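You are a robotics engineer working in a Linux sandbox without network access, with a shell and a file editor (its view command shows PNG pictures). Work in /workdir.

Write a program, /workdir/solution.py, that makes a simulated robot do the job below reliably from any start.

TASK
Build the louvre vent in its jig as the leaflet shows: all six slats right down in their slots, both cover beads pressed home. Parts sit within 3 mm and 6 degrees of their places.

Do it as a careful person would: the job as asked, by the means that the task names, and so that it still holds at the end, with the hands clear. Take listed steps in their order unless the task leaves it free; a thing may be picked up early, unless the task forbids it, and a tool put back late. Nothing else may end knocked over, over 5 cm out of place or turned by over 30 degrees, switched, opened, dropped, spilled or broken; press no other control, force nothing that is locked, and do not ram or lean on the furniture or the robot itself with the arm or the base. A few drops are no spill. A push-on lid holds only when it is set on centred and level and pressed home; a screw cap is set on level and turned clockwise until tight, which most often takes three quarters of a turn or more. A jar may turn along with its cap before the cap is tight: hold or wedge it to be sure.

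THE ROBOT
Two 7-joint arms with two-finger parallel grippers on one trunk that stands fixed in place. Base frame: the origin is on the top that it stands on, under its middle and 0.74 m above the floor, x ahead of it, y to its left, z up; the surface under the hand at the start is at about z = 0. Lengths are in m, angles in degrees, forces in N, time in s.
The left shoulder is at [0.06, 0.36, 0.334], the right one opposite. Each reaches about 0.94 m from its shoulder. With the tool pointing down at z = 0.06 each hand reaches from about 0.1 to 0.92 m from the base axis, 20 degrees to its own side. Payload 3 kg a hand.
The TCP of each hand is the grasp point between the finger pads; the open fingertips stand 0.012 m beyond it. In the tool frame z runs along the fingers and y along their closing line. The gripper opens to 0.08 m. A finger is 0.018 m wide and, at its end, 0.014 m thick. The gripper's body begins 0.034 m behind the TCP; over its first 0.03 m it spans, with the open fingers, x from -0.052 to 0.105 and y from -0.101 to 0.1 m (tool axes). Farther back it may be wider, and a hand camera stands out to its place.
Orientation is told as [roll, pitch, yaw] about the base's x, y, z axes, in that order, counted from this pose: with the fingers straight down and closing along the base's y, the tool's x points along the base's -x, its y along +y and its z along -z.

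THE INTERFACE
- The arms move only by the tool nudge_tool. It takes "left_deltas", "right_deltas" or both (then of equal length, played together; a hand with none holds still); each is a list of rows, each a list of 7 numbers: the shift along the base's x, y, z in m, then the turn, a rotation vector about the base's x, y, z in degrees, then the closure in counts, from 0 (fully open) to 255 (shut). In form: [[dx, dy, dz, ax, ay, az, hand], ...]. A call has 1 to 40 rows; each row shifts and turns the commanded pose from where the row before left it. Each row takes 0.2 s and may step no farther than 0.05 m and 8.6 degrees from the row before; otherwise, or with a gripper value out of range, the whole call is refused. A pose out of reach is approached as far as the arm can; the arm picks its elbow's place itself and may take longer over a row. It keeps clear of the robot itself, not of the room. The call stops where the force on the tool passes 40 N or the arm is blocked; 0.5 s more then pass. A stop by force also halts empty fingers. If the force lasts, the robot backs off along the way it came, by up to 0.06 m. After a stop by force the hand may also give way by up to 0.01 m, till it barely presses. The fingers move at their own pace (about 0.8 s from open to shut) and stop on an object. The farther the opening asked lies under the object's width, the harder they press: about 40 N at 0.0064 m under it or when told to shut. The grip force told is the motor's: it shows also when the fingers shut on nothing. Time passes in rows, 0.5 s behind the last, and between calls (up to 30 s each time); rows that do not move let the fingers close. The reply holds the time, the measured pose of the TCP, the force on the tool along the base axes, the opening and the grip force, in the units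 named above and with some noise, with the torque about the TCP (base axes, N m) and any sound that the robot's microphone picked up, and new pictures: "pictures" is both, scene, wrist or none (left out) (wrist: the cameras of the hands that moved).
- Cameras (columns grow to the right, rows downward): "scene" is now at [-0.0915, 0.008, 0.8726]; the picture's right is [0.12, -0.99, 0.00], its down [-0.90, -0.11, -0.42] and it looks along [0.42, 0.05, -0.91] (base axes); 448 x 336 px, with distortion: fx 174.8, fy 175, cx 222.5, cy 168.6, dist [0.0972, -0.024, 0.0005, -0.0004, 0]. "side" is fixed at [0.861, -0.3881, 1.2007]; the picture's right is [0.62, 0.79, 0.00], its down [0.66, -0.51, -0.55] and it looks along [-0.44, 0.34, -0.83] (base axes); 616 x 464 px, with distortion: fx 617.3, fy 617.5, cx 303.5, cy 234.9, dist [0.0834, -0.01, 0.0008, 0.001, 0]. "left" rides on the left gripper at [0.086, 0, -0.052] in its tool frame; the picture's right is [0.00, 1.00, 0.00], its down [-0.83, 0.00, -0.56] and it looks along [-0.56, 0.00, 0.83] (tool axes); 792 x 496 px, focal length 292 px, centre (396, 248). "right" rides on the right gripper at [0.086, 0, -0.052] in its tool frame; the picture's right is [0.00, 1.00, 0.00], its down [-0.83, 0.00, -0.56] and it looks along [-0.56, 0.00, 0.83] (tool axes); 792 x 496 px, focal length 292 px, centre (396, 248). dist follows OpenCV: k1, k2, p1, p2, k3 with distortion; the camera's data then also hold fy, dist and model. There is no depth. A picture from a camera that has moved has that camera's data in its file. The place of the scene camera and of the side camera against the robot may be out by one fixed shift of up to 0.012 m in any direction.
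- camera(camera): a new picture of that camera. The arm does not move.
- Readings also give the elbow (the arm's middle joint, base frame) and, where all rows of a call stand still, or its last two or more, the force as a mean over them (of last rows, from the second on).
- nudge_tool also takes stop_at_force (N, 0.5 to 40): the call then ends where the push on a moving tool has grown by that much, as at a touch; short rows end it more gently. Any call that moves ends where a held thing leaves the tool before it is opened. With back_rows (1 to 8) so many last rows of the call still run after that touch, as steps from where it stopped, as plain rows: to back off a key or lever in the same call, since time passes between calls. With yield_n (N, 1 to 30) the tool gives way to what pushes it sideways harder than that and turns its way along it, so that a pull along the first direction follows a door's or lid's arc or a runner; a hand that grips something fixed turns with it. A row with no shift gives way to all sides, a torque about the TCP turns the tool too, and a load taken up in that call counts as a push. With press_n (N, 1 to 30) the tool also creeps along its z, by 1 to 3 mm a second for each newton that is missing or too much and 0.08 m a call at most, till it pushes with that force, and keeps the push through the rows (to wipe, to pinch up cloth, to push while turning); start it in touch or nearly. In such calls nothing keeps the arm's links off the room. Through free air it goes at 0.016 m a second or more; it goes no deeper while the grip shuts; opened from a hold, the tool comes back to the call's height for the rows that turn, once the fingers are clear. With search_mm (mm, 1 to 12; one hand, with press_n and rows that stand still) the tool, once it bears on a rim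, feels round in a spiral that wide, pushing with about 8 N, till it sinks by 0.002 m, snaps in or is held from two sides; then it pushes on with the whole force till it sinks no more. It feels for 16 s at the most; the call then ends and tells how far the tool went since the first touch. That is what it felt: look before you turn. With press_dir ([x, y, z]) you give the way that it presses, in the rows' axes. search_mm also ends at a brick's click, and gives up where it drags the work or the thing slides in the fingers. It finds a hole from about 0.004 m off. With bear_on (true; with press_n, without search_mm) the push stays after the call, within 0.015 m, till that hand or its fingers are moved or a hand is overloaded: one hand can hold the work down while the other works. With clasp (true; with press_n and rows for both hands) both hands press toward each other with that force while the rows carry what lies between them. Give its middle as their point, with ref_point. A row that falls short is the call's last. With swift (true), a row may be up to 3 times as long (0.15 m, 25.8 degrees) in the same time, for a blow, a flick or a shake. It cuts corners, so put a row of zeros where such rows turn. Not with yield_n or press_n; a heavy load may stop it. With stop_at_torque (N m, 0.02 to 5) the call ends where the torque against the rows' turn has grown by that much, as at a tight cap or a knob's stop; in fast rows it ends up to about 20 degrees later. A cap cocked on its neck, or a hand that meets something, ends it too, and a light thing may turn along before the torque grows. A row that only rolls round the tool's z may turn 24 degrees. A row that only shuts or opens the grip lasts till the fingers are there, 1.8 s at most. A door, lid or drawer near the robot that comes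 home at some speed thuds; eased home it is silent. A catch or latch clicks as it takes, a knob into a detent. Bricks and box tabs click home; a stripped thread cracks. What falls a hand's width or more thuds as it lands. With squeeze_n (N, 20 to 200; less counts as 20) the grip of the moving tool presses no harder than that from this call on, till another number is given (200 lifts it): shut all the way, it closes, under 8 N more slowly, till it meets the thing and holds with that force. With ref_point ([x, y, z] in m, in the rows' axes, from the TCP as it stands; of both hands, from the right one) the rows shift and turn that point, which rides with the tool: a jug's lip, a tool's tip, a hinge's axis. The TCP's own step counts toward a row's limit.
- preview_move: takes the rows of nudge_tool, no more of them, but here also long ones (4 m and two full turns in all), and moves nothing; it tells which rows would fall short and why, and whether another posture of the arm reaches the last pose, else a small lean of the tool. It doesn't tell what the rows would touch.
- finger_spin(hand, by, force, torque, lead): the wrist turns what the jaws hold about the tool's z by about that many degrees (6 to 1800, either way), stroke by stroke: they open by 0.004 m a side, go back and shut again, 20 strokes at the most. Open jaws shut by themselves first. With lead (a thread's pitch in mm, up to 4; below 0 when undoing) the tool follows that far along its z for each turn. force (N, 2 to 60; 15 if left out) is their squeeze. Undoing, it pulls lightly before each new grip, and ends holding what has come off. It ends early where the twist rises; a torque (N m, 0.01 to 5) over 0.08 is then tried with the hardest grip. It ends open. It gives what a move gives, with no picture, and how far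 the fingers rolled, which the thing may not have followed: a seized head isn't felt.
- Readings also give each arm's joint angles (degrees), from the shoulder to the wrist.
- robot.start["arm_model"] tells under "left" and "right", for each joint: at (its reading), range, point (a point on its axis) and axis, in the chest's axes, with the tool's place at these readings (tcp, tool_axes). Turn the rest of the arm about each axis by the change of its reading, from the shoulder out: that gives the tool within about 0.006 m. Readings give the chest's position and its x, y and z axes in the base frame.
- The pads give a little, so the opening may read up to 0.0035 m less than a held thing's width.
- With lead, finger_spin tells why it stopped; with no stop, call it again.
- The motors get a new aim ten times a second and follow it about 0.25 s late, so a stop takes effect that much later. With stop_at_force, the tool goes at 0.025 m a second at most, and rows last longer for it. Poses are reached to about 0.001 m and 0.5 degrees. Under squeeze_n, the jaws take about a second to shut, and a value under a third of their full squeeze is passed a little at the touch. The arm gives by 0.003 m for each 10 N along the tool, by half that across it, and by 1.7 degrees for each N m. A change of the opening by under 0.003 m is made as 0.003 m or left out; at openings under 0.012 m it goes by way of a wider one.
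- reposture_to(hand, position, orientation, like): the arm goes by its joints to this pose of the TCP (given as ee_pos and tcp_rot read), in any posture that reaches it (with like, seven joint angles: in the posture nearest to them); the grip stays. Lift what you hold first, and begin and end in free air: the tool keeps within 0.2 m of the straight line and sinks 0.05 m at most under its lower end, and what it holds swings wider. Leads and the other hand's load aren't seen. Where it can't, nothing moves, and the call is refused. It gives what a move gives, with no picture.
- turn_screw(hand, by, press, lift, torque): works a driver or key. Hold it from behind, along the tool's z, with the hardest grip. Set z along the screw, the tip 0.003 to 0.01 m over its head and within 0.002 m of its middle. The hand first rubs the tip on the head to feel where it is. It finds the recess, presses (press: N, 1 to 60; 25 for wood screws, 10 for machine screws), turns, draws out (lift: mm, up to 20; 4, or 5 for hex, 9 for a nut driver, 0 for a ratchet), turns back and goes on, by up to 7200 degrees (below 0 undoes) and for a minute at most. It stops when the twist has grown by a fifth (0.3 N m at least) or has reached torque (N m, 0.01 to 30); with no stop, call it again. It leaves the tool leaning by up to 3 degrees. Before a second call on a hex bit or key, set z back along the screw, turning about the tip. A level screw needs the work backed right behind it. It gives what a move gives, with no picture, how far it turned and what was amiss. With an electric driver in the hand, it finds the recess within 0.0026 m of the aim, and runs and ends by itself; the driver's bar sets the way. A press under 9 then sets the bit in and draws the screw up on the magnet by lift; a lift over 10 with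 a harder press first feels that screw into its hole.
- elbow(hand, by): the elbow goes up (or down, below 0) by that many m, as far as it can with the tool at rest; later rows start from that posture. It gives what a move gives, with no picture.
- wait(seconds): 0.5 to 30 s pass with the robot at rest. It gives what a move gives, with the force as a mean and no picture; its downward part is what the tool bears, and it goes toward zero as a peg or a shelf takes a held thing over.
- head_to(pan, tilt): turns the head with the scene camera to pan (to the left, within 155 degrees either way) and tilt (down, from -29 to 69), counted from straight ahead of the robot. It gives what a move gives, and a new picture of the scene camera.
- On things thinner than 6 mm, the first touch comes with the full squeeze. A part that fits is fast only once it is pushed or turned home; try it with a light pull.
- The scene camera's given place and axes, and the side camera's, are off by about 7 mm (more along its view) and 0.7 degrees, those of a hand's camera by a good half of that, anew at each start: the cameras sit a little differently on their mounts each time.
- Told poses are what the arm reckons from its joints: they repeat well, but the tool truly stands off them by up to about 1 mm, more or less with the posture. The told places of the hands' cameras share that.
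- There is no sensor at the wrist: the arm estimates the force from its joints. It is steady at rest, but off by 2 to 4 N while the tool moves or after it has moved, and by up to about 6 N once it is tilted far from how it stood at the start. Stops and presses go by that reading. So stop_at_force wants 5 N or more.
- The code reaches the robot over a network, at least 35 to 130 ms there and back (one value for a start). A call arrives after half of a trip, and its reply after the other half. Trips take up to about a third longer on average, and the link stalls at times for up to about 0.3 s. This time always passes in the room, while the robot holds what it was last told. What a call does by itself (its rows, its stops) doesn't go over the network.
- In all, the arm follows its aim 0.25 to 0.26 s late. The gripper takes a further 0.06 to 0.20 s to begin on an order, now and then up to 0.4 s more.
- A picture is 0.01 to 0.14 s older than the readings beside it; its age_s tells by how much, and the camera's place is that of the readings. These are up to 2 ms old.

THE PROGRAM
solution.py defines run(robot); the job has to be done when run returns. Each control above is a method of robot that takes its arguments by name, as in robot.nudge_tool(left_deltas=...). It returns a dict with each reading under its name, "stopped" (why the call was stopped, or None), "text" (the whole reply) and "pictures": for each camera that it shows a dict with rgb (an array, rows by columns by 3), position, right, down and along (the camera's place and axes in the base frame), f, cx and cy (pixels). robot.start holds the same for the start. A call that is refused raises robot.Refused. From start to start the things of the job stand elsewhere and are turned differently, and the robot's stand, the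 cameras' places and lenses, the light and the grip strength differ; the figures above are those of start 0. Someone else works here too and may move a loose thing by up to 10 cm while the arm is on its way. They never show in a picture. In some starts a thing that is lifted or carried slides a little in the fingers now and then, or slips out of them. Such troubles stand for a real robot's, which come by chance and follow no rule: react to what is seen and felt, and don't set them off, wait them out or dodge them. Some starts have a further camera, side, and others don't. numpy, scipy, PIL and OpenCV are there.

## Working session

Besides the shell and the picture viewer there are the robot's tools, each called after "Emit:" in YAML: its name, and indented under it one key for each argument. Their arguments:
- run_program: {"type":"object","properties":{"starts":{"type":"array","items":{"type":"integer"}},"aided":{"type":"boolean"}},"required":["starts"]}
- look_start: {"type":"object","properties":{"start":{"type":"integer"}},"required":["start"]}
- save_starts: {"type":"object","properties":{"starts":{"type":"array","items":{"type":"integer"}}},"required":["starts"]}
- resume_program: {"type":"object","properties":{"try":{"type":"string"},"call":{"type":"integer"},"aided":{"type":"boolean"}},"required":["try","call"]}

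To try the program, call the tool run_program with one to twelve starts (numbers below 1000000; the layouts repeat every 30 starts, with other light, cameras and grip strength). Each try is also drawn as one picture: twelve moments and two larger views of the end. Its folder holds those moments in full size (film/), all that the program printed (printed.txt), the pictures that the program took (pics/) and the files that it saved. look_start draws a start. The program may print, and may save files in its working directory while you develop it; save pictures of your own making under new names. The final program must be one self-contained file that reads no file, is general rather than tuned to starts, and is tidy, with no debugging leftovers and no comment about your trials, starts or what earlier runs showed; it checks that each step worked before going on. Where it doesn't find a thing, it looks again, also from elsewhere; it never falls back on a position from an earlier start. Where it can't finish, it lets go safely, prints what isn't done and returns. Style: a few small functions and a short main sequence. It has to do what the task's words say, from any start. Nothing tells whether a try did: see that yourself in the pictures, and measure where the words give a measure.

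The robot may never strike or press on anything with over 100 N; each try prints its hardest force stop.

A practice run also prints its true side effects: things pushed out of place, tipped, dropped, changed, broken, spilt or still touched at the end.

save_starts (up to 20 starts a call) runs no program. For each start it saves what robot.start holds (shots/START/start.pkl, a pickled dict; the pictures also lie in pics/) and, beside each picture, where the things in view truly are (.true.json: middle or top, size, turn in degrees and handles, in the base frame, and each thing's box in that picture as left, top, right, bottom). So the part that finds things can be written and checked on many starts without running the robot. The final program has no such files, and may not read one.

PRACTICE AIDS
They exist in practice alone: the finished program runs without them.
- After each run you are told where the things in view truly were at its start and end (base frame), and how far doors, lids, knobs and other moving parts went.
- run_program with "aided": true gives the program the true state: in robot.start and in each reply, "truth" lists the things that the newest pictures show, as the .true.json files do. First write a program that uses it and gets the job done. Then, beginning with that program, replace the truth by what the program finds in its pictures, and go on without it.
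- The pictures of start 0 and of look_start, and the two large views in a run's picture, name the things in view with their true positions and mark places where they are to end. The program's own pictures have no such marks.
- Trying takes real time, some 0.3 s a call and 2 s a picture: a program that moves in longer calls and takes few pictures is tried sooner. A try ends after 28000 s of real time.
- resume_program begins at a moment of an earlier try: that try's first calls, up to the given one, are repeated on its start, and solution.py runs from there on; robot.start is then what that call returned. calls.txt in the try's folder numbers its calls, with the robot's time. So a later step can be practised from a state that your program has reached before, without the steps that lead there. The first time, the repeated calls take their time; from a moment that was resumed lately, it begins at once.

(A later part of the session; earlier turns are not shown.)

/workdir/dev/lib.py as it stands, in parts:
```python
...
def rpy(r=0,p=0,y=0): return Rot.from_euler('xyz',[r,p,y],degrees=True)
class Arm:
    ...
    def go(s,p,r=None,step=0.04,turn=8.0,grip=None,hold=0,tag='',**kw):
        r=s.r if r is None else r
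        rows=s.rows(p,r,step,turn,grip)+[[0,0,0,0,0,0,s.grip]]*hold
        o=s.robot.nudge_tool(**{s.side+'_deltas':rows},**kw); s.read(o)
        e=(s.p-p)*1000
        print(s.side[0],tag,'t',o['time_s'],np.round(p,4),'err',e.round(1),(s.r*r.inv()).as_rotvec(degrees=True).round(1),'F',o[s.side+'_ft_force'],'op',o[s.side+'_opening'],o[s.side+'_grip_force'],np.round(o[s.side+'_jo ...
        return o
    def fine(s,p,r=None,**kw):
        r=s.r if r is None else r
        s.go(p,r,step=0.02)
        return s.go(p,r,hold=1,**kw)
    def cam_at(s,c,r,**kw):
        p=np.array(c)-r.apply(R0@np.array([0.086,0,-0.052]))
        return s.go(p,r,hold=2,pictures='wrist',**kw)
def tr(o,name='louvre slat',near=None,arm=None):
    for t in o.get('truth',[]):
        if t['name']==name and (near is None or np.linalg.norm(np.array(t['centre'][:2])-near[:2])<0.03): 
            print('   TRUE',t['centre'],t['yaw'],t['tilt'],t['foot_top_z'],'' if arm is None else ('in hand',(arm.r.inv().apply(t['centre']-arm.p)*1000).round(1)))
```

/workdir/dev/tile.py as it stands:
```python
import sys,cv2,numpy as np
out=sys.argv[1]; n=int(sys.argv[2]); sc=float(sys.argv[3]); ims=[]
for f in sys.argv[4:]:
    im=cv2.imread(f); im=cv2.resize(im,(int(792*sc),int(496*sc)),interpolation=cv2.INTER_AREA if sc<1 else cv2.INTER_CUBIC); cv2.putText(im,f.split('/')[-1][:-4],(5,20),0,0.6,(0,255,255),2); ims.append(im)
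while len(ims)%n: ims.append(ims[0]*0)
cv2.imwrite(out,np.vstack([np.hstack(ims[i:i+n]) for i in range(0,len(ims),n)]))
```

```bash
cd /workdir; ls runs/009_start7/pics | head -80 | tr '\n' ' '; cat runs/009_start7/calls.txt | head -20; python3 dev/tile.py dev/t.png 2 1 runs/009_start7/pics/{004,005,008,011}_right.png
```

```text
000_left.json 000_left.png 000_right.json 000_right.png 000_scene.json 000_scene.png 000_side.json 000_side.png 005_right.json 005_right.png 006_right.json 006_right.png 007_right.json 007_right.png 009_right.json 009_right.png 010_right.json 010_right.png 014_right.json 014_right.png 015_right.json 015_right.png 019_right.json 019_right.png 023_right.json 023_right.png 025_right.json 025_right.png 029_right.json 029_right.png 030_right.json 030_right.png 034_right.json 034_right.png 038_right.json 038_right.png 040_right.json 040_right.png 044_right.json 044_right.png 045_right.json 045_right.png 049_right.json 049_right.png 053_right.json 053_right.png 059_left.json 059_left.png 061_left.json 061_left.png 062_left.json 062_left.png 063_left.json 063_left.png 065_left.json 065_left.png 068_left.json 068_left.png 070_left.json 070_left.png 073_left.json 073_left.png 077_left.json 077_left.png 080_left.json 080_left.png 083_left.json 083_left.png 085_left.json 085_left.png 088_left.json 088_left.png 092_left.json 092_left.png 094_left.json 094_left.png 098_left.json 098_left.png 099_left.json 099_left.png 1 1.9 s nudge_tool
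2 4.9 s nudge_tool
3 8.9 s nudge_tool
4 11.2 s nudge_tool
5 13.2 s nudge_tool
6 15.9 s nudge_tool
7 18.9 s nudge_tool
8 20.6 s nudge_tool
9 22.0 s nudge_tool
10 22.9 s nudge_tool
11 24.1 s nudge_tool
12 25.7 s nudge_tool
13 27.5 s nudge_tool
14 28.4 s nudge_tool
15 29.3 s nudge_tool
16 33.1 s nudge_tool
17 34.0 s nudge_tool
18 35.6 s nudge_tool
19 36.3 s nudge_tool
20 38.5 s nudge_tool[ WARN:0@0.012] global loadsave.cpp:275 findDecoder imread_('runs/009_start7/pics/004_right.png'): can't open/read file: check file path/integrity
Traceback (most recent call last):
  File "/workdir/dev/tile.py", line 4, in <module>
    im=cv2.imread(f); im=cv2.resize(im,(int(792*sc),int(496*sc)),interpolation=cv2.INTER_AREA if sc<1 else cv2.INTER_CUBIC); cv2.putText(im,f.split('/')[-1][:-4],(5,20),0,0.6,(0,255,255),2); ims.append(im)
                         ~~~~~~~~~~^^^^^^^^^^^^^^^^^^^^^^^^^^^^^^^^^^^^^^^^^^^^^^^^^^^^^^^^^^^^^^^^^^^^^^^^^^^^^^^^^^^^^^^^
cv2.error: OpenCV(4.12.0) /io/opencv/modules/imgproc/src/resize.cpp:4208: error: (-215:Assertion failed) !ssize.empty() in function 'resize'
```

```bash
cd /workdir; python3 dev/tile.py dev/t.png 2 1 runs/009_start7/pics/{005,006,010,014,015,019}_right.png
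```

```text
(no output)
```

View /workdir/dev/t.png

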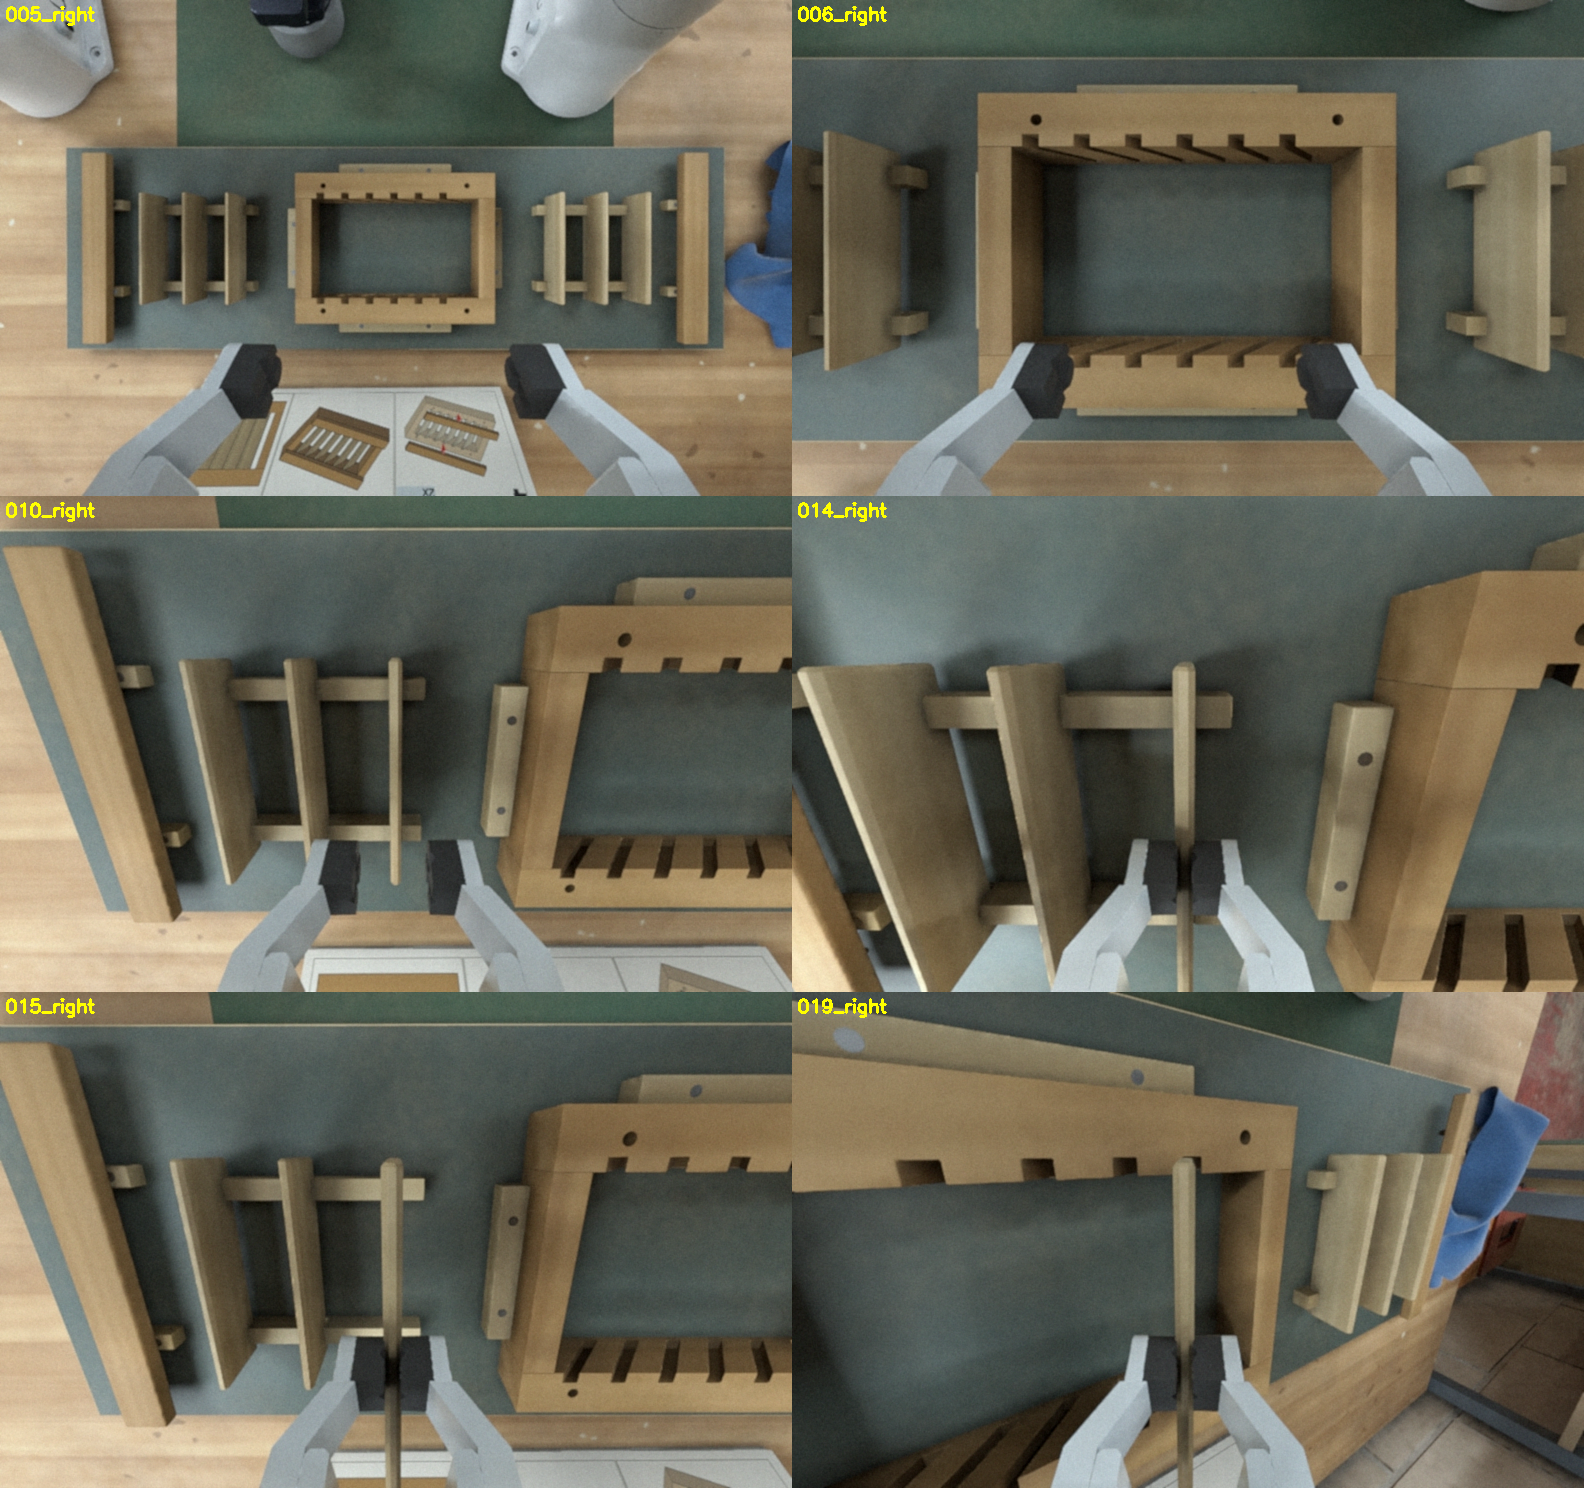

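```bash
cd /workdir; cat > dev/stats_tail.py <<'EOF'
import io,contextlib
LOG=open('log.txt','w')
def say(*a): print(*a,file=sys.__stdout__ if False else OUT); print('##',*a,file=LOG)
import sys
def run(robot):
    global OUT
    OUT=sys.stdout
    with contextlib.redirect_stdout(LOG): run2(robot)
    LOG.flush()
def near(o,name,p):
    c=[t for t in o.get('truth',[]) if t['name']==name]
    return min(c,key=lambda t:np.linalg.norm(np.array(t['centre'])-p)) if c else None
def run2(robot):
    L=Arm(robot,'left'); R=Arm(robot,'right')
    b=[t['centre'] for t in robot.start['truth'] if t['name']=='cover bead']
    if len(b)<2: say('beads not seen'); return
    fx,fy=b[0][0],(b[0][1]+b[1][1])/2
    say('f',fx,round(fy,3))
    L.go([0.45,0.42,0.35]); R.go([0.45,-0.42,0.35])
    P=rpy(0,17,0)
    def park(A,sg):
        A.go([0.38,A.p[1],0.2]); A.go([0.42,sg*0.42,0.3],P)
    def lost(A,o,what,name,k):
        if A.last[A.side+'_opening']>0.002: return False
        p=A.p.copy()
        A.go(A.p+[0,0,0.08]); A.go([fx,p[1],0.25],P,grip=0); o=A.cam_at([fx,p[1],0.3],rpy(0,34,0)); t=near(o,name,p*[1,1,0]+[0,0,0.04])
        say('LOST',name,k,what,'at',p.round(3),'near',t['centre'],t['yaw'],t['tilt'],t['foot_top_z']); return True
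    for A,sg,ks in ((L,1,(0,1,2)),(R,-1,(3,4,5))):
        A.go([0.40,fy,0.33],P,grip=0)
        for j,k in enumerate(ks):
            sy=fy+sg*(0.195+0.05*j); th=31
            A.go([fx,sy,0.13],P,grip=180,hold=1)
            A.fine([fx,sy,0.066],P)
            o=A.go(A.p,grip=255,tag='grip')
            if lost(A,o,'grip','louvre slat',k): continue
            o=A.go([fx,sy,0.125],step=0.02,hold=2,tag='lifted')
            if lost(A,o,'lift','louvre slat',k): continue
            t=np.radians(th); u=np.array([0,np.sin(t),-np.cos(t)]); n=np.array([0,np.cos(t),np.sin(t)]); d=np.array([0,1,-1])/2**.5
            tip=np.array([fx,fy+0.0567-0.029*k+0.00467,0.056])
            l=0.0015+(0.0066-0.006*np.cos(np.radians(45-th)))/np.sin(np.radians(45-th))
            end=tip-0.003*n+l*u-0.043*u
            pre=end-0.016*d+np.array([0,1,1])/2**.5*0.0003
            r=rpy(th,0,0)*P
            o=A.go(pre+[0,0,0.03],r)
            if lost(A,o,'carry','louvre slat',k): continue
            o=A.fine(pre,r,pictures='wrist',tag='pre'); tr(o,near=tip,arm=A)
            if lost(A,o,'pre','louvre slat',k): continue
            t=near(o,'louvre slat',A.p); h=A.r.inv().apply(t['centre']-A.p)*1000-[6.7,0,-22.2]
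            if np.linalg.norm(h)>2.2: say('slid',k,h.round(1),t['yaw'],t['tilt'],t['foot_top_z'])
            if np.linalg.norm(A.p-pre)>0.004: say('SHORT',k); return
            o=A.go(end,r,step=0.001,stop_at_force=6,tag='in')
            if lost(A,o,'in','louvre slat',k): continue
            o=A.go(A.p,grip=190)
            o=A.go(A.p-0.03*u,step=0.01,hold=2,tag='off')
            A.go(A.p+[0,0,0.02])
        park(A,sg)
    for A,sg in ((L,1),(R,-1)):
        by=fy+sg*0.37; pit=rpy(0,25,0)
        A.go([0.36,by,0.2],pit,grip=80)
        A.go([fx-0.02,by,0.11],pit,hold=1)
        A.fine([fx-0.02,by,0.0457],pit)
        o=A.go(A.p,grip=255,tag='grip')
        if lost(A,o,'grip','cover bead',sg): park(A,sg); continue
        o=A.go([fx-0.02,by,0.11],step=0.02,hold=2,tag='lifted')
        if lost(A,o,'lift','cover bead',sg): park(A,sg); continue
        r=rpy(0,25,-sg*90); c=np.array([fx+sg*0.074,fy,0.056])
        end=c+[0,sg*0.02,0.0457-0.033]
        A.go([fx,fy+sg*0.1,0.13],pit)
        if lost(A,o,'carry','cover bead',sg): park(A,sg); continue
        A.go(end+[0,0,0.05],r)
        if lost(A,o,'turn','cover bead',sg): park(A,sg); continue
        o=A.fine(end+[0,0,0.016],r,pictures='wrist',tag='pre'); tr(o,'cover bead',near=c,arm=A)
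        if lost(A,o,'pre','cover bead',sg): park(A,sg); continue
        t=near(o,'cover bead',A.p); h=A.r.inv().apply(t['centre']-A.p)*1000-[23.5,0,-3.1]
        if np.linalg.norm(h)>2.2 or t['tilt']>0: say('slid bead',sg,h.round(1),t['yaw'],t['tilt'],t['foot_top_z'])
        if np.linalg.norm(A.p-end)>0.02: say('SHORT bead',sg); return
        o=A.go(end+[0,0,0.003],r,step=0.001,stop_at_force=12,tag='in')
        o=A.go(A.p,grip=100)
        o=A.go(A.p+[0,0,0.04],hold=2,tag='off')
        for dy in (0.07,-0.07):
            A.go(c+[0,dy,0.04],r,grip=255,hold=2)
            A.go(c+[0,dy,0.028],r)
            o=A.go(A.p,r,hold=14,press_n=28,press_dir=[0,0,-1],tag='press')
            A.go(c+[0,dy,0.04],r)
        A.go(A.p+[0,0,0.08])
        A.go([fx+0.03,fy,0.2],P)
        park(A,sg)
EOF
cat dev/lib.py dev/stats_tail.py > solution.py
```

```text
(no output)
```

Emit:
run_program:
  starts: [100,101,102,103,104,105,106,107,108,109,110,111]
  aided: true

```text
start 100: the program ran to its end; ended at 217 s after 130 calls; force stops 0; side effects: none; picture: runs/010_start100/film.png
truly, at the start (base frame, m): louvre slat middle [0.36, 0.215, 0.043], turned -90.0 degrees; louvre slat middle [0.36, 0.265, 0.043], turned -90.0 degrees; louvre slat middle [0.36, 0.315, 0.043], turned -90.0 degrees; louvre slat middle [0.36, -0.175, 0.043], turned -90.0 degrees; louvre slat middle [0.36, -0.225, 0.043], turned -90.0 degrees; louvre slat middle [0.36, -0.275, 0.043], turned -90.0 degrees; cover bead middle [0.36, -0.35, 0.033], turned 0.0 degrees; cover bead middle [0.36, 0.39, 0.033], turned 0.0 degrees; louvre vent leaflet middle [0.617, 0.058, 0.133], turned -93.0 degrees; louvre frame middle [0.36, 0.02, 0.038], turned -90.0 degrees; louvre vent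 kit board middle [0.36, 0.02, 0.018], turned -90.0 degrees
truly, at the end (base frame, m): louvre slat middle [0.36, 0.094, 0.039], turned -90.0 degrees; louvre slat middle [0.36, 0.065, 0.039], turned -90.0 degrees; louvre slat middle [0.36, 0.036, 0.039], turned -90.0 degrees; louvre slat middle [0.36, 0.007, 0.039], turned -90.0 degrees; louvre slat middle [0.36, -0.022, 0.039], turned -90.0 degrees; louvre slat middle [0.36, -0.051, 0.039], turned -90.0 degrees; cover bead middle [0.286, 0.02, 0.057], turned 90.0 degrees; cover bead middle [0.432, -0.048, 0.06], turned -90.0 degrees; blue buffing cloth middle [0.351, 0.555, 0.018], its own corners [[0.242, 0.526, 0.001], [0.35, 0.552, 0.001], [0.471, 0.622, 0.001], [0.374, 0.491, 0.001]], 26% lying open
f 0.36 0.02

start 101: the program ran to its end; ended at 171 s after 112 calls; force stops 2, the hardest at 52 N; side effects: none; picture: runs/010_start101/film.png
truly, at the start (base frame, m): louvre slat middle [0.36, 0.265, 0.043], turned -90.0 degrees; louvre slat middle [0.36, 0.315, 0.043], turned -90.0 degrees; louvre slat middle [0.36, 0.365, 0.043], turned -90.0 degrees; louvre slat middle [0.36, -0.125, 0.043], turned -90.0 degrees; louvre slat middle [0.36, -0.175, 0.043], turned -90.0 degrees; louvre slat middle [0.36, -0.225, 0.043], turned -90.0 degrees; cover bead middle [0.36, -0.3, 0.033], turned 0.0 degrees; cover bead middle [0.36, 0.44, 0.033], turned 0.0 degrees; louvre vent leaflet middle [0.636, 0.035, 0.133], turned -94.0 degrees; louvre frame middle [0.36, 0.07, 0.038], turned -90.0 degrees; louvre vent kit board middle [0.36, 0.07, 0.018], turned -90.0 degrees
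truly, at the end (base frame, m): louvre slat middle [0.36, 0.144, 0.039], turned -90.0 degrees; louvre slat middle [0.361, 0.315, 0.043], turned -90.0 degrees; louvre slat middle [0.36, 0.086, 0.039], turned -90.0 degrees; louvre slat middle [0.36, 0.057, 0.039], turned -90.0 degrees; louvre slat middle [0.36, 0.028, 0.039], turned -90.0 degrees; louvre slat middle [0.36, -0.001, 0.039], turned -90.0 degrees; cover bead middle [0.35, -0.341, 0.029], turned 1.0 degrees; cover bead middle [0.434, 0.07, 0.057], turned -90.0 degrees; blue buffing cloth middle [0.351, 0.605, 0.018], its own corners [[0.242, 0.576, 0.001], [0.35, 0.602, 0.001], [0.471, 0.672, 0.001], [0.374, 0.541, 0.001]], 26% lying open; louvre frame middle [0.36, 0.07, 0.038], turned -90.0 degrees
f 0.36 0.07
LOST louvre slat 1 lift at [0.36  0.315 0.123] near [0.361, 0.315, 0.043] -90.0 0 [0.023, 0.063]
slid 3 [-0.1  0.  -3.4] -90.0 31 [0.057, 0.094]
slid 5 [ 0.9 -0.1 -4. ] -90.0 31 [0.056, 0.095]
slid bead 1 [ 1.  -0.7  0.1] -90.0 1 [0.061, 0.083]
LOST cover bead -1 lift at [ 0.34  -0.301  0.11 ] near [0.35, -0.341, 0.029] 1.0 34 [0.013, 0.046]

start 102: the program ran to its end; ended at 210 s after 130 calls; force stops 0; side effects: none; picture: runs/010_start102/film.png
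truly, at the start (base frame, m): louvre slat middle [0.36, 0.265, 0.043], turned -90.0 degrees; louvre slat middle [0.36, 0.315, 0.043], turned -90.0 degrees; louvre slat middle [0.36, 0.365, 0.043], turned -90.0 degrees; louvre slat middle [0.36, -0.125, 0.043], turned -90.0 degrees; louvre slat middle [0.36, -0.175, 0.043], turned -90.0 degrees; louvre slat middle [0.36, -0.225, 0.043], turned -90.0 degrees; cover bead middle [0.36, -0.3, 0.033], turned 0.0 degrees; cover bead middle [0.36, 0.44, 0.033], turned 0.0 degrees; louvre vent leaflet middle [0.632, 0.158, 0.133], turned -87.0 degrees; louvre frame middle [0.36, 0.07, 0.038], turned -90.0 degrees
truly, at the end (base frame, m): louvre slat middle [0.36, 0.144, 0.039], turned -90.0 degrees; louvre slat middle [0.36, 0.115, 0.039], turned -90.0 degrees; louvre slat middle [0.36, 0.086, 0.039], turned -90.0 degrees; louvre slat middle [0.36, 0.057, 0.039], turned -90.0 degrees; louvre slat middle [0.361, 0.028, 0.039], turned -90.0 degrees; louvre slat middle [0.36, -0.001, 0.039], turned -90.0 degrees; cover bead middle [0.286, 0.071, 0.057], turned 90.0 degrees; cover bead middle [0.434, 0.071, 0.057], turned -90.0 degrees; blue buffing cloth middle [0.351, 0.605, 0.018], its own corners [[0.242, 0.576, 0.001], [0.35, 0.602, 0.001], [0.471, 0.672, 0.001], [0.374, 0.541, 0.001]], 26% lying open; louvre vent leaflet middle [0.632, 0.158, 0.133], turned -87.0 degrees; louvre frame middle [0.36, 0.071, 0.038], turned -90.0 degrees
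f 0.36 0.07
slid 5 [ 1.3 -0.1 -2.3] -90.0 31 [0.058, 0.095]

start 103: the program ran to its end; ended at 212 s after 130 calls; force stops 0; side effects: none; picture: runs/010_start103/film.png
truly, at the start (base frame, m): louvre slat middle [0.36, 0.115, 0.043], turned -90.0 degrees; louvre slat middle [0.36, 0.165, 0.043], turned -90.0 degrees; louvre slat middle [0.36, 0.215, 0.043], turned -90.0 degrees; louvre slat middle [0.36, -0.275, 0.043], turned -90.0 degrees; louvre slat middle [0.36, -0.325, 0.043], turned -90.0 degrees; louvre slat middle [0.36, -0.375, 0.043], turned -90.0 degrees; cover bead middle [0.36, -0.45, 0.033], turned 0.0 degrees; cover bead middle [0.36, 0.29, 0.033], turned 0.0 degrees; louvre vent leaflet middle [0.64, -0.111, 0.133], turned -91.0 degrees; louvre frame middle [0.36, -0.08, 0.038], turned -90.0 degrees; louvre vent kit board middle [0.36, -0.08, 0.018], turned -90.0 degrees
truly, at the end (base frame, m): louvre slat middle [0.361, -0.006, 0.039], turned -90.0 degrees; louvre slat middle [0.36, -0.035, 0.039], turned -90.0 degrees; louvre slat middle [0.36, -0.064, 0.039], turned -90.0 degrees; louvre slat middle [0.36, -0.093, 0.039], turned -90.0 degrees; louvre slat middle [0.36, -0.122, 0.039], turned -90.0 degrees; louvre slat middle [0.359, -0.151, 0.039], turned -90.0 degrees; cover bead middle [0.286, -0.079, 0.057], turned 90.0 degrees; cover bead middle [0.434, -0.08, 0.057], turned -90.0 degrees; blue buffing cloth middle [0.351, 0.455, 0.018], its own corners [[0.242, 0.426, 0.001], [0.35, 0.452, 0.001], [0.471, 0.522, 0.001], [0.374, 0.391, 0.001]], 26% lying open; louvre frame middle [0.36, -0.079, 0.038], turned -90.0 degrees; louvre vent leaflet middle [0.64, -0.111, 0.133], turned -91.0 degrees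; louvre vent kit board middle [0.36, -0.08, 0.018], turned -90.0 degrees
f 0.36 -0.08

start 104: the program ran to its end; ended at 181 s after 116 calls; force stops 2, the hardest at 44 N; side effects: none; picture: runs/010_start104/film.png
truly, at the start (base frame, m): louvre slat middle [0.36, 0.315, 0.043], turned -90.0 degrees; louvre slat middle [0.36, 0.365, 0.043], turned -90.0 degrees; louvre slat middle [0.36, 0.415, 0.043], turned -90.0 degrees; louvre slat middle [0.36, -0.075, 0.043], turned -90.0 degrees; louvre slat middle [0.36, -0.125, 0.043], turned -90.0 degrees; louvre slat middle [0.36, -0.175, 0.043], turned -90.0 degrees; cover bead middle [0.36, -0.25, 0.033], turned 0.0 degrees; cover bead middle [0.36, 0.49, 0.033], turned 0.0 degrees; louvre vent leaflet middle [0.641, 0.068, 0.133], turned -93.0 degrees; louvre frame middle [0.36, 0.12, 0.038], turned -90.0 degrees; louvre vent kit board middle [0.36, 0.12, 0.018], turned -90.0 degrees
truly, at the end (base frame, m): louvre slat middle [0.36, 0.198, 0.039], turned -90.0 degrees; louvre slat middle [0.36, 0.169, 0.039], turned -90.0 degrees; louvre slat middle [0.36, 0.14, 0.039], turned -90.0 degrees; louvre slat middle [0.36, 0.111, 0.039], turned -90.0 degrees; louvre slat middle [0.36, 0.082, 0.039], turned -90.0 degrees; louvre slat middle [0.36, 0.053, 0.039], turned -90.0 degrees; cover bead middle [0.34, -0.268, 0.033], turned 0.0 degrees; cover bead middle [0.434, 0.125, 0.057], turned -90.0 degrees; blue buffing cloth middle [0.351, 0.655, 0.018], its own corners [[0.242, 0.626, 0.001], [0.35, 0.652, 0.001], [0.471, 0.722, 0.001], [0.374, 0.591, 0.001]], 26% lying open; louvre frame middle [0.36, 0.125, 0.038], turned -90.0 degrees; louvre vent kit board middle [0.36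, 0.124, 0.018], turned -90.0 degrees
f 0.36 0.12
LOST cover bead -1 lift at [ 0.34  -0.251  0.11 ] near [0.34, -0.268, 0.033] 0.0 0 [0.023, 0.043]

start 105: the program ran to its end; ended at 218 s after 130 calls; force stops 0; side effects: none; picture: runs/010_start105/film.png
truly, at the start (base frame, m): louvre slat middle [0.31, 0.215, 0.043], turned -90.0 degrees; louvre slat middle [0.31, 0.265, 0.043], turned -90.0 degrees; louvre slat middle [0.31, 0.315, 0.043], turned -90.0 degrees; louvre slat middle [0.31, -0.175, 0.043], turned -90.0 degrees; louvre slat middle [0.31, -0.225, 0.043], turned -90.0 degrees; louvre slat middle [0.31, -0.275, 0.043], turned -90.0 degrees; cover bead middle [0.31, -0.35, 0.033], turned 0.0 degrees; cover bead middle [0.31, 0.39, 0.033], turned 0.0 degrees; louvre vent leaflet middle [0.569, -0.016, 0.133], turned -87.0 degrees; louvre frame middle [0.31, 0.02, 0.038], turned -90.0 degrees; louvre vent kit board middle [0.31, 0.02, 0.018], turned -90.0 degrees
truly, at the end (base frame, m): louvre slat middle [0.31, 0.094, 0.039], turned -90.0 degrees; louvre slat middle [0.31, 0.065, 0.039], turned -90.0 degrees; louvre slat middle [0.31, 0.036, 0.039], turned -90.0 degrees; louvre slat middle [0.31, 0.007, 0.039], turned -90.0 degrees; louvre slat middle [0.31, -0.022, 0.039], turned -90.0 degrees; louvre slat middle [0.31, -0.051, 0.039], turned -90.0 degrees; cover bead middle [0.236, 0.021, 0.057], turned 90.0 degrees; cover bead middle [0.384, 0.02, 0.057], turned -90.0 degrees; blue buffing cloth middle [0.301, 0.555, 0.018], its own corners [[0.192, 0.526, 0.001], [0.3, 0.552, 0.001], [0.421, 0.622, 0.001], [0.324, 0.491, 0.001]], 26% lying open
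f 0.31 0.02

start 106: the program ran to its end; ended at 198 s after 116 calls; force stops 0; side effects: none; picture: runs/010_start106/film.png
truly, at the start (base frame, m): louvre slat middle [0.31, 0.215, 0.043], turned -90.0 degrees; louvre slat middle [0.31, 0.265, 0.043], turned -90.0 degrees; louvre slat middle [0.31, 0.315, 0.043], turned -90.0 degrees; louvre slat middle [0.31, -0.175, 0.043], turned -90.0 degrees; louvre slat middle [0.31, -0.225, 0.043], turned -90.0 degrees; louvre slat middle [0.31, -0.275, 0.043], turned -90.0 degrees; cover bead middle [0.31, -0.35, 0.033], turned 0.0 degrees; cover bead middle [0.31, 0.39, 0.033], turned 0.0 degrees; louvre vent leaflet middle [0.567, 0.05, 0.133], turned -93.0 degrees; louvre frame middle [0.31, 0.02, 0.038], turned -90.0 degrees; louvre vent kit board middle [0.31, 0.02, 0.018], turned -90.0 degrees
truly, at the end (base frame, m): louvre slat middle [0.311, 0.094, 0.039], turned -90.0 degrees; louvre slat middle [0.311, 0.065, 0.039], turned -90.0 degrees; louvre slat middle [0.311, 0.036, 0.039], turned -90.0 degrees; louvre slat middle [0.31, 0.007, 0.039], turned -90.0 degrees; louvre slat middle [0.311, -0.022, 0.039], turned -90.0 degrees; louvre slat middle [0.311, -0.051, 0.039], turned -90.0 degrees; cover bead middle [0.237, 0.02, 0.057], turned 90.0 degrees; cover bead middle [0.307, 0.391, 0.033], turned 0.0 degrees; blue buffing cloth middle [0.301, 0.555, 0.018], its own corners [[0.192, 0.526, 0.001], [0.3, 0.552, 0.001], [0.421, 0.622, 0.001], [0.324, 0.491, 0.001]], 26% lying open
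f 0.31 0.02
slid 3 [ 0.7 -0.4 -3.3] -90.0 31 [0.057, 0.096]
LOST cover bead 1 lift at [0.29  0.39  0.105] near [0.307, 0.391, 0.033] 0.0 0 [0.023, 0.043]
slid bead -1 [ 1.7 -0.4 -3.5] 90.0 2 [0.054, 0.081]

start 107: the program ran to its end; ended at 169 s after 108 calls; force stops 2, the hardest at 65 N; side effects: none; picture: runs/010_start107/film.png
truly, at the start (base frame, m): louvre slat middle [0.36, 0.265, 0.043], turned -90.0 degrees; louvre slat middle [0.36, 0.315, 0.043], turned -90.0 degrees; louvre slat middle [0.36, 0.365, 0.043], turned -90.0 degrees; louvre slat middle [0.36, -0.125, 0.043], turned -90.0 degrees; louvre slat middle [0.36, -0.175, 0.043], turned -90.0 degrees; louvre slat middle [0.36, -0.225, 0.043], turned -90.0 degrees; cover bead middle [0.36, -0.3, 0.033], turned 0.0 degrees; cover bead middle [0.36, 0.44, 0.033], turned 0.0 degrees; louvre vent leaflet middle [0.622, 0.041, 0.133], turned -90.0 degrees
truly, at the end (base frame, m): louvre slat middle [0.36, 0.145, 0.039], turned -90.0 degrees; louvre slat middle [0.36, 0.116, 0.039], turned -90.0 degrees; louvre slat middle [0.361, 0.365, 0.043], turned -90.0 degrees; louvre slat middle [0.361, -0.125, 0.043], turned -90.0 degrees; louvre slat middle [0.36, 0.029, 0.039], turned -90.0 degrees; louvre slat middle [0.36, 0.0, 0.039], turned -90.0 degrees; cover bead middle [0.287, 0.071, 0.057], turned 90.0 degrees; cover bead middle [0.359, 0.405, 0.029], turned -1.0 degrees; blue buffing cloth middle [0.351, 0.605, 0.018], its own corners [[0.242, 0.576, 0.001], [0.35, 0.602, 0.001], [0.471, 0.672, 0.001], [0.374, 0.541, 0.001]], 26% lying open; louvre frame middle [0.361, 0.071, 0.038], turned -90.0 degrees
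f 0.36 0.07
LOST louvre slat 2 lift at [0.359 0.365 0.123] near [0.361, 0.365, 0.043] -90.0 0 [0.023, 0.063]
LOST louvre slat 3 lift at [ 0.359 -0.125  0.125] near [0.361, -0.125, 0.043] -90.0 0 [0.023, 0.063]
LOST cover bead 1 lift at [0.339 0.438 0.108] near [0.359, 0.405, 0.029] -1.0 34 [0.013, 0.046]

start 108: the program ran to its end; ended at 207 s after 130 calls; force stops 0; side effects: none; picture: runs/010_start108/film.png
truly, at the start (base frame, m): louvre slat middle [0.36, 0.115, 0.043], turned -90.0 degrees; louvre slat middle [0.36, 0.165, 0.043], turned -90.0 degrees; louvre slat middle [0.36, 0.215, 0.043], turned -90.0 degrees; louvre slat middle [0.36, -0.275, 0.043], turned -90.0 degrees; louvre slat middle [0.36, -0.325, 0.043], turned -90.0 degrees; louvre slat middle [0.36, -0.375, 0.043], turned -90.0 degrees; cover bead middle [0.36, -0.45, 0.033], turned 0.0 degrees; cover bead middle [0.36, 0.29, 0.033], turned 0.0 degrees; louvre vent leaflet middle [0.616, -0.107, 0.133], turned -87.0 degrees; louvre frame middle [0.36, -0.08, 0.038], turned -90.0 degrees; louvre vent kit board middle [0.36, -0.08, 0.018], turned -90.0 degrees
truly, at the end (base frame, m): louvre slat middle [0.36, -0.006, 0.039], turned -90.0 degrees; louvre slat middle [0.36, -0.035, 0.039], turned -90.0 degrees; louvre slat middle [0.36, -0.064, 0.039], turned -90.0 degrees; louvre slat middle [0.36, -0.093, 0.039], turned -90.0 degrees; louvre slat middle [0.36, -0.122, 0.039], turned -90.0 degrees; louvre slat middle [0.36, -0.151, 0.039], turned -90.0 degrees; cover bead middle [0.286, -0.08, 0.057], turned 90.0 degrees; cover bead middle [0.433, -0.146, 0.06], turned -90.0 degrees; blue buffing cloth middle [0.351, 0.455, 0.018], its own corners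 [[0.242, 0.426, 0.001], [0.35, 0.452, 0.001], [0.471, 0.522, 0.001], [0.374, 0.391, 0.001]], 26% lying open; louvre vent leaflet middle [0.616, -0.107, 0.133], turned -87.0 degrees; louvre frame middle [0.36, -0.08, 0.038], turned -90.0 degrees; louvre vent kit board middle [0.36, -0.08, 0.018], turned -90.0 degrees
f 0.36 -0.08
slid 3 [ 0.8 -0.3 -2.4] -90.0 31 [0.059, 0.096]
slid bead 1 [ 0.6 -0.7  1.1] -91.0 1 [0.061, 0.084]

start 109: the program ran to its end; ended at 211 s after 130 calls; force stops 0; side effects: none; picture: runs/010_start109/film.png
truly, at the start (base frame, m): louvre slat middle [0.31, 0.215, 0.043], turned -90.0 degrees; louvre slat middle [0.31, 0.265, 0.043], turned -90.0 degrees; louvre slat middle [0.31, 0.315, 0.043], turned -90.0 degrees; louvre slat middle [0.31, -0.175, 0.043], turned -90.0 degrees; louvre slat middle [0.31, -0.225, 0.043], turned -90.0 degrees; louvre slat middle [0.31, -0.275, 0.043], turned -90.0 degrees; cover bead middle [0.31, -0.35, 0.033], turned 0.0 degrees; cover bead middle [0.31, 0.39, 0.033], turned 0.0 degrees; louvre vent leaflet middle [0.58, 0.085, 0.133], turned -89.0 degrees; louvre frame middle [0.31, 0.02, 0.038], turned -90.0 degrees; louvre vent kit board middle [0.31, 0.02, 0.018], turned -90.0 degrees
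truly, at the end (base frame, m): louvre slat middle [0.31, 0.093, 0.039], turned -90.0 degrees; louvre slat middle [0.311, 0.064, 0.039], turned -90.0 degrees; louvre slat middle [0.31, 0.035, 0.039], turned -90.0 degrees; louvre slat middle [0.31, 0.006, 0.039], turned -90.0 degrees; louvre slat middle [0.31, -0.023, 0.039], turned -90.0 degrees; louvre slat middle [0.311, -0.052, 0.039], turned -90.0 degrees; cover bead middle [0.236, 0.02, 0.057], turned 90.0 degrees; cover bead middle [0.384, 0.02, 0.057], turned -90.0 degrees; blue buffing cloth middle [0.301, 0.555, 0.018], its own corners [[0.192, 0.526, 0.001], [0.3, 0.552, 0.001], [0.421, 0.622, 0.001], [0.324, 0.491, 0.001]], 26% lying open; louvre vent leaflet middle [0.58, 0.085, 0.133], turned -89.0 degrees
f 0.31 0.02

start 110: the program ran to its end; ended at 211 s after 126 calls; force stops 0; side effects: none; picture: runs/010_start110/film.png
truly, at the start (base frame, m): louvre slat middle [0.36, 0.315, 0.043], turned -90.0 degrees; louvre slat middle [0.36, 0.365, 0.043], turned -90.0 degrees; louvre slat middle [0.36, 0.415, 0.043], turned -90.0 degrees; louvre slat middle [0.36, -0.075, 0.043], turned -90.0 degrees; louvre slat middle [0.36, -0.125, 0.043], turned -90.0 degrees; louvre slat middle [0.36, -0.175, 0.043], turned -90.0 degrees; cover bead middle [0.36, -0.25, 0.033], turned 0.0 degrees; cover bead middle [0.36, 0.49, 0.033], turned 0.0 degrees; louvre vent leaflet middle [0.625, 0.147, 0.133], turned -89.0 degrees; louvre frame middle [0.36, 0.12, 0.038], turned -90.0 degrees; louvre vent kit board middle [0.36, 0.12, 0.018], turned -90.0 degrees; slotted rail middle [0.61, -0.027, -0.17], turned 0.0 degrees; blue buffing cloth middle [0.351, 0.655, 0.018], its own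 corners [[0.242, 0.626, 0.001], [0.35, 0.652, 0.001], [0.471, 0.722, 0.001], [0.374, 0.591, 0.001]], 26% lying open
truly, at the end (base frame, m): louvre slat middle [0.362, 0.315, 0.043], turned -90.0 degrees; louvre slat middle [0.361, 0.165, 0.039], turned -90.0 degrees; louvre slat middle [0.36, 0.136, 0.039], turned -90.0 degrees; louvre slat middle [0.36, 0.107, 0.039], turned -90.0 degrees; louvre slat middle [0.36, 0.078, 0.039], turned -90.0 degrees; louvre slat middle [0.36, 0.049, 0.039], turned -90.0 degrees; cover bead middle [0.286, 0.121, 0.057], turned 90.0 degrees; cover bead middle [0.434, 0.12, 0.057], turned -90.0 degrees; blue buffing cloth middle [0.351, 0.655, 0.018], its own corners [[0.242, 0.626, 0.001], [0.35, 0.652, 0.001], [0.471, 0.722, 0.001], [0.374, 0.591, 0.001]], 26% lying open; louvre vent leaflet middle [0.625, 0.147, 0.133], turned -89.0 degrees; louvre frame middle [0.36, 0.12, 0.038], turned -90.0 degrees; louvre vent kit board middle [0.36, 0.12, 0.018], turned -90.0 degrees
truly, parts that move: brown carton back top flap turns from 90 (shut) to 0 (open) degrees: 0 at the start, 0 to 0 on the way, 0 at the end
f 0.36 0.12
LOST louvre slat 0 lift at [0.36  0.315 0.125] near [0.362, 0.315, 0.043] -90.0 1 [0.023, 0.063]
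slid bead 1 [ 0.9 -0.1 -2.8] -90.0 3 [0.054, 0.085]

start 111: the program ran to its end; ended at 218 s after 130 calls; force stops 0; side effects: none; picture: runs/010_start111/film.png
truly, at the start (base frame, m): louvre slat middle [0.31, 0.215, 0.043], turned -90.0 degrees; louvre slat middle [0.31, 0.265, 0.043], turned -90.0 degrees; louvre slat middle [0.31, 0.315, 0.043], turned -90.0 degrees; louvre slat middle [0.31, -0.175, 0.043], turned -90.0 degrees; louvre slat middle [0.31, -0.225, 0.043], turned -90.0 degrees; louvre slat middle [0.31, -0.275, 0.043], turned -90.0 degrees; cover bead middle [0.31, -0.35, 0.033], turned 0.0 degrees; cover bead middle [0.31, 0.39, 0.033], turned 0.0 degrees; louvre vent leaflet middle [0.574, -0.019, 0.133], turned -86.0 degrees
truly, at the end (base frame, m): louvre slat middle [0.31, 0.094, 0.039], turned -90.0 degrees; louvre slat middle [0.309, 0.065, 0.039], turned -90.0 degrees; louvre slat middle [0.31, 0.036, 0.039], turned -90.0 degrees; louvre slat middle [0.309, 0.007, 0.039], turned -90.0 degrees; louvre slat middle [0.309, -0.022, 0.039], turned -90.0 degrees; louvre slat middle [0.309, -0.051, 0.039], turned -90.0 degrees; cover bead middle [0.236, 0.021, 0.057], turned 90.0 degrees; cover bead middle [0.384, 0.02, 0.057], turned -90.0 degrees; blue buffing cloth middle [0.301, 0.555, 0.018], its own corners [[0.192, 0.526, 0.001], [0.3, 0.552, 0.001], [0.421, 0.622, 0.001], [0.324, 0.491, 0.001]], 26% lying open
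f 0.31 0.02
```

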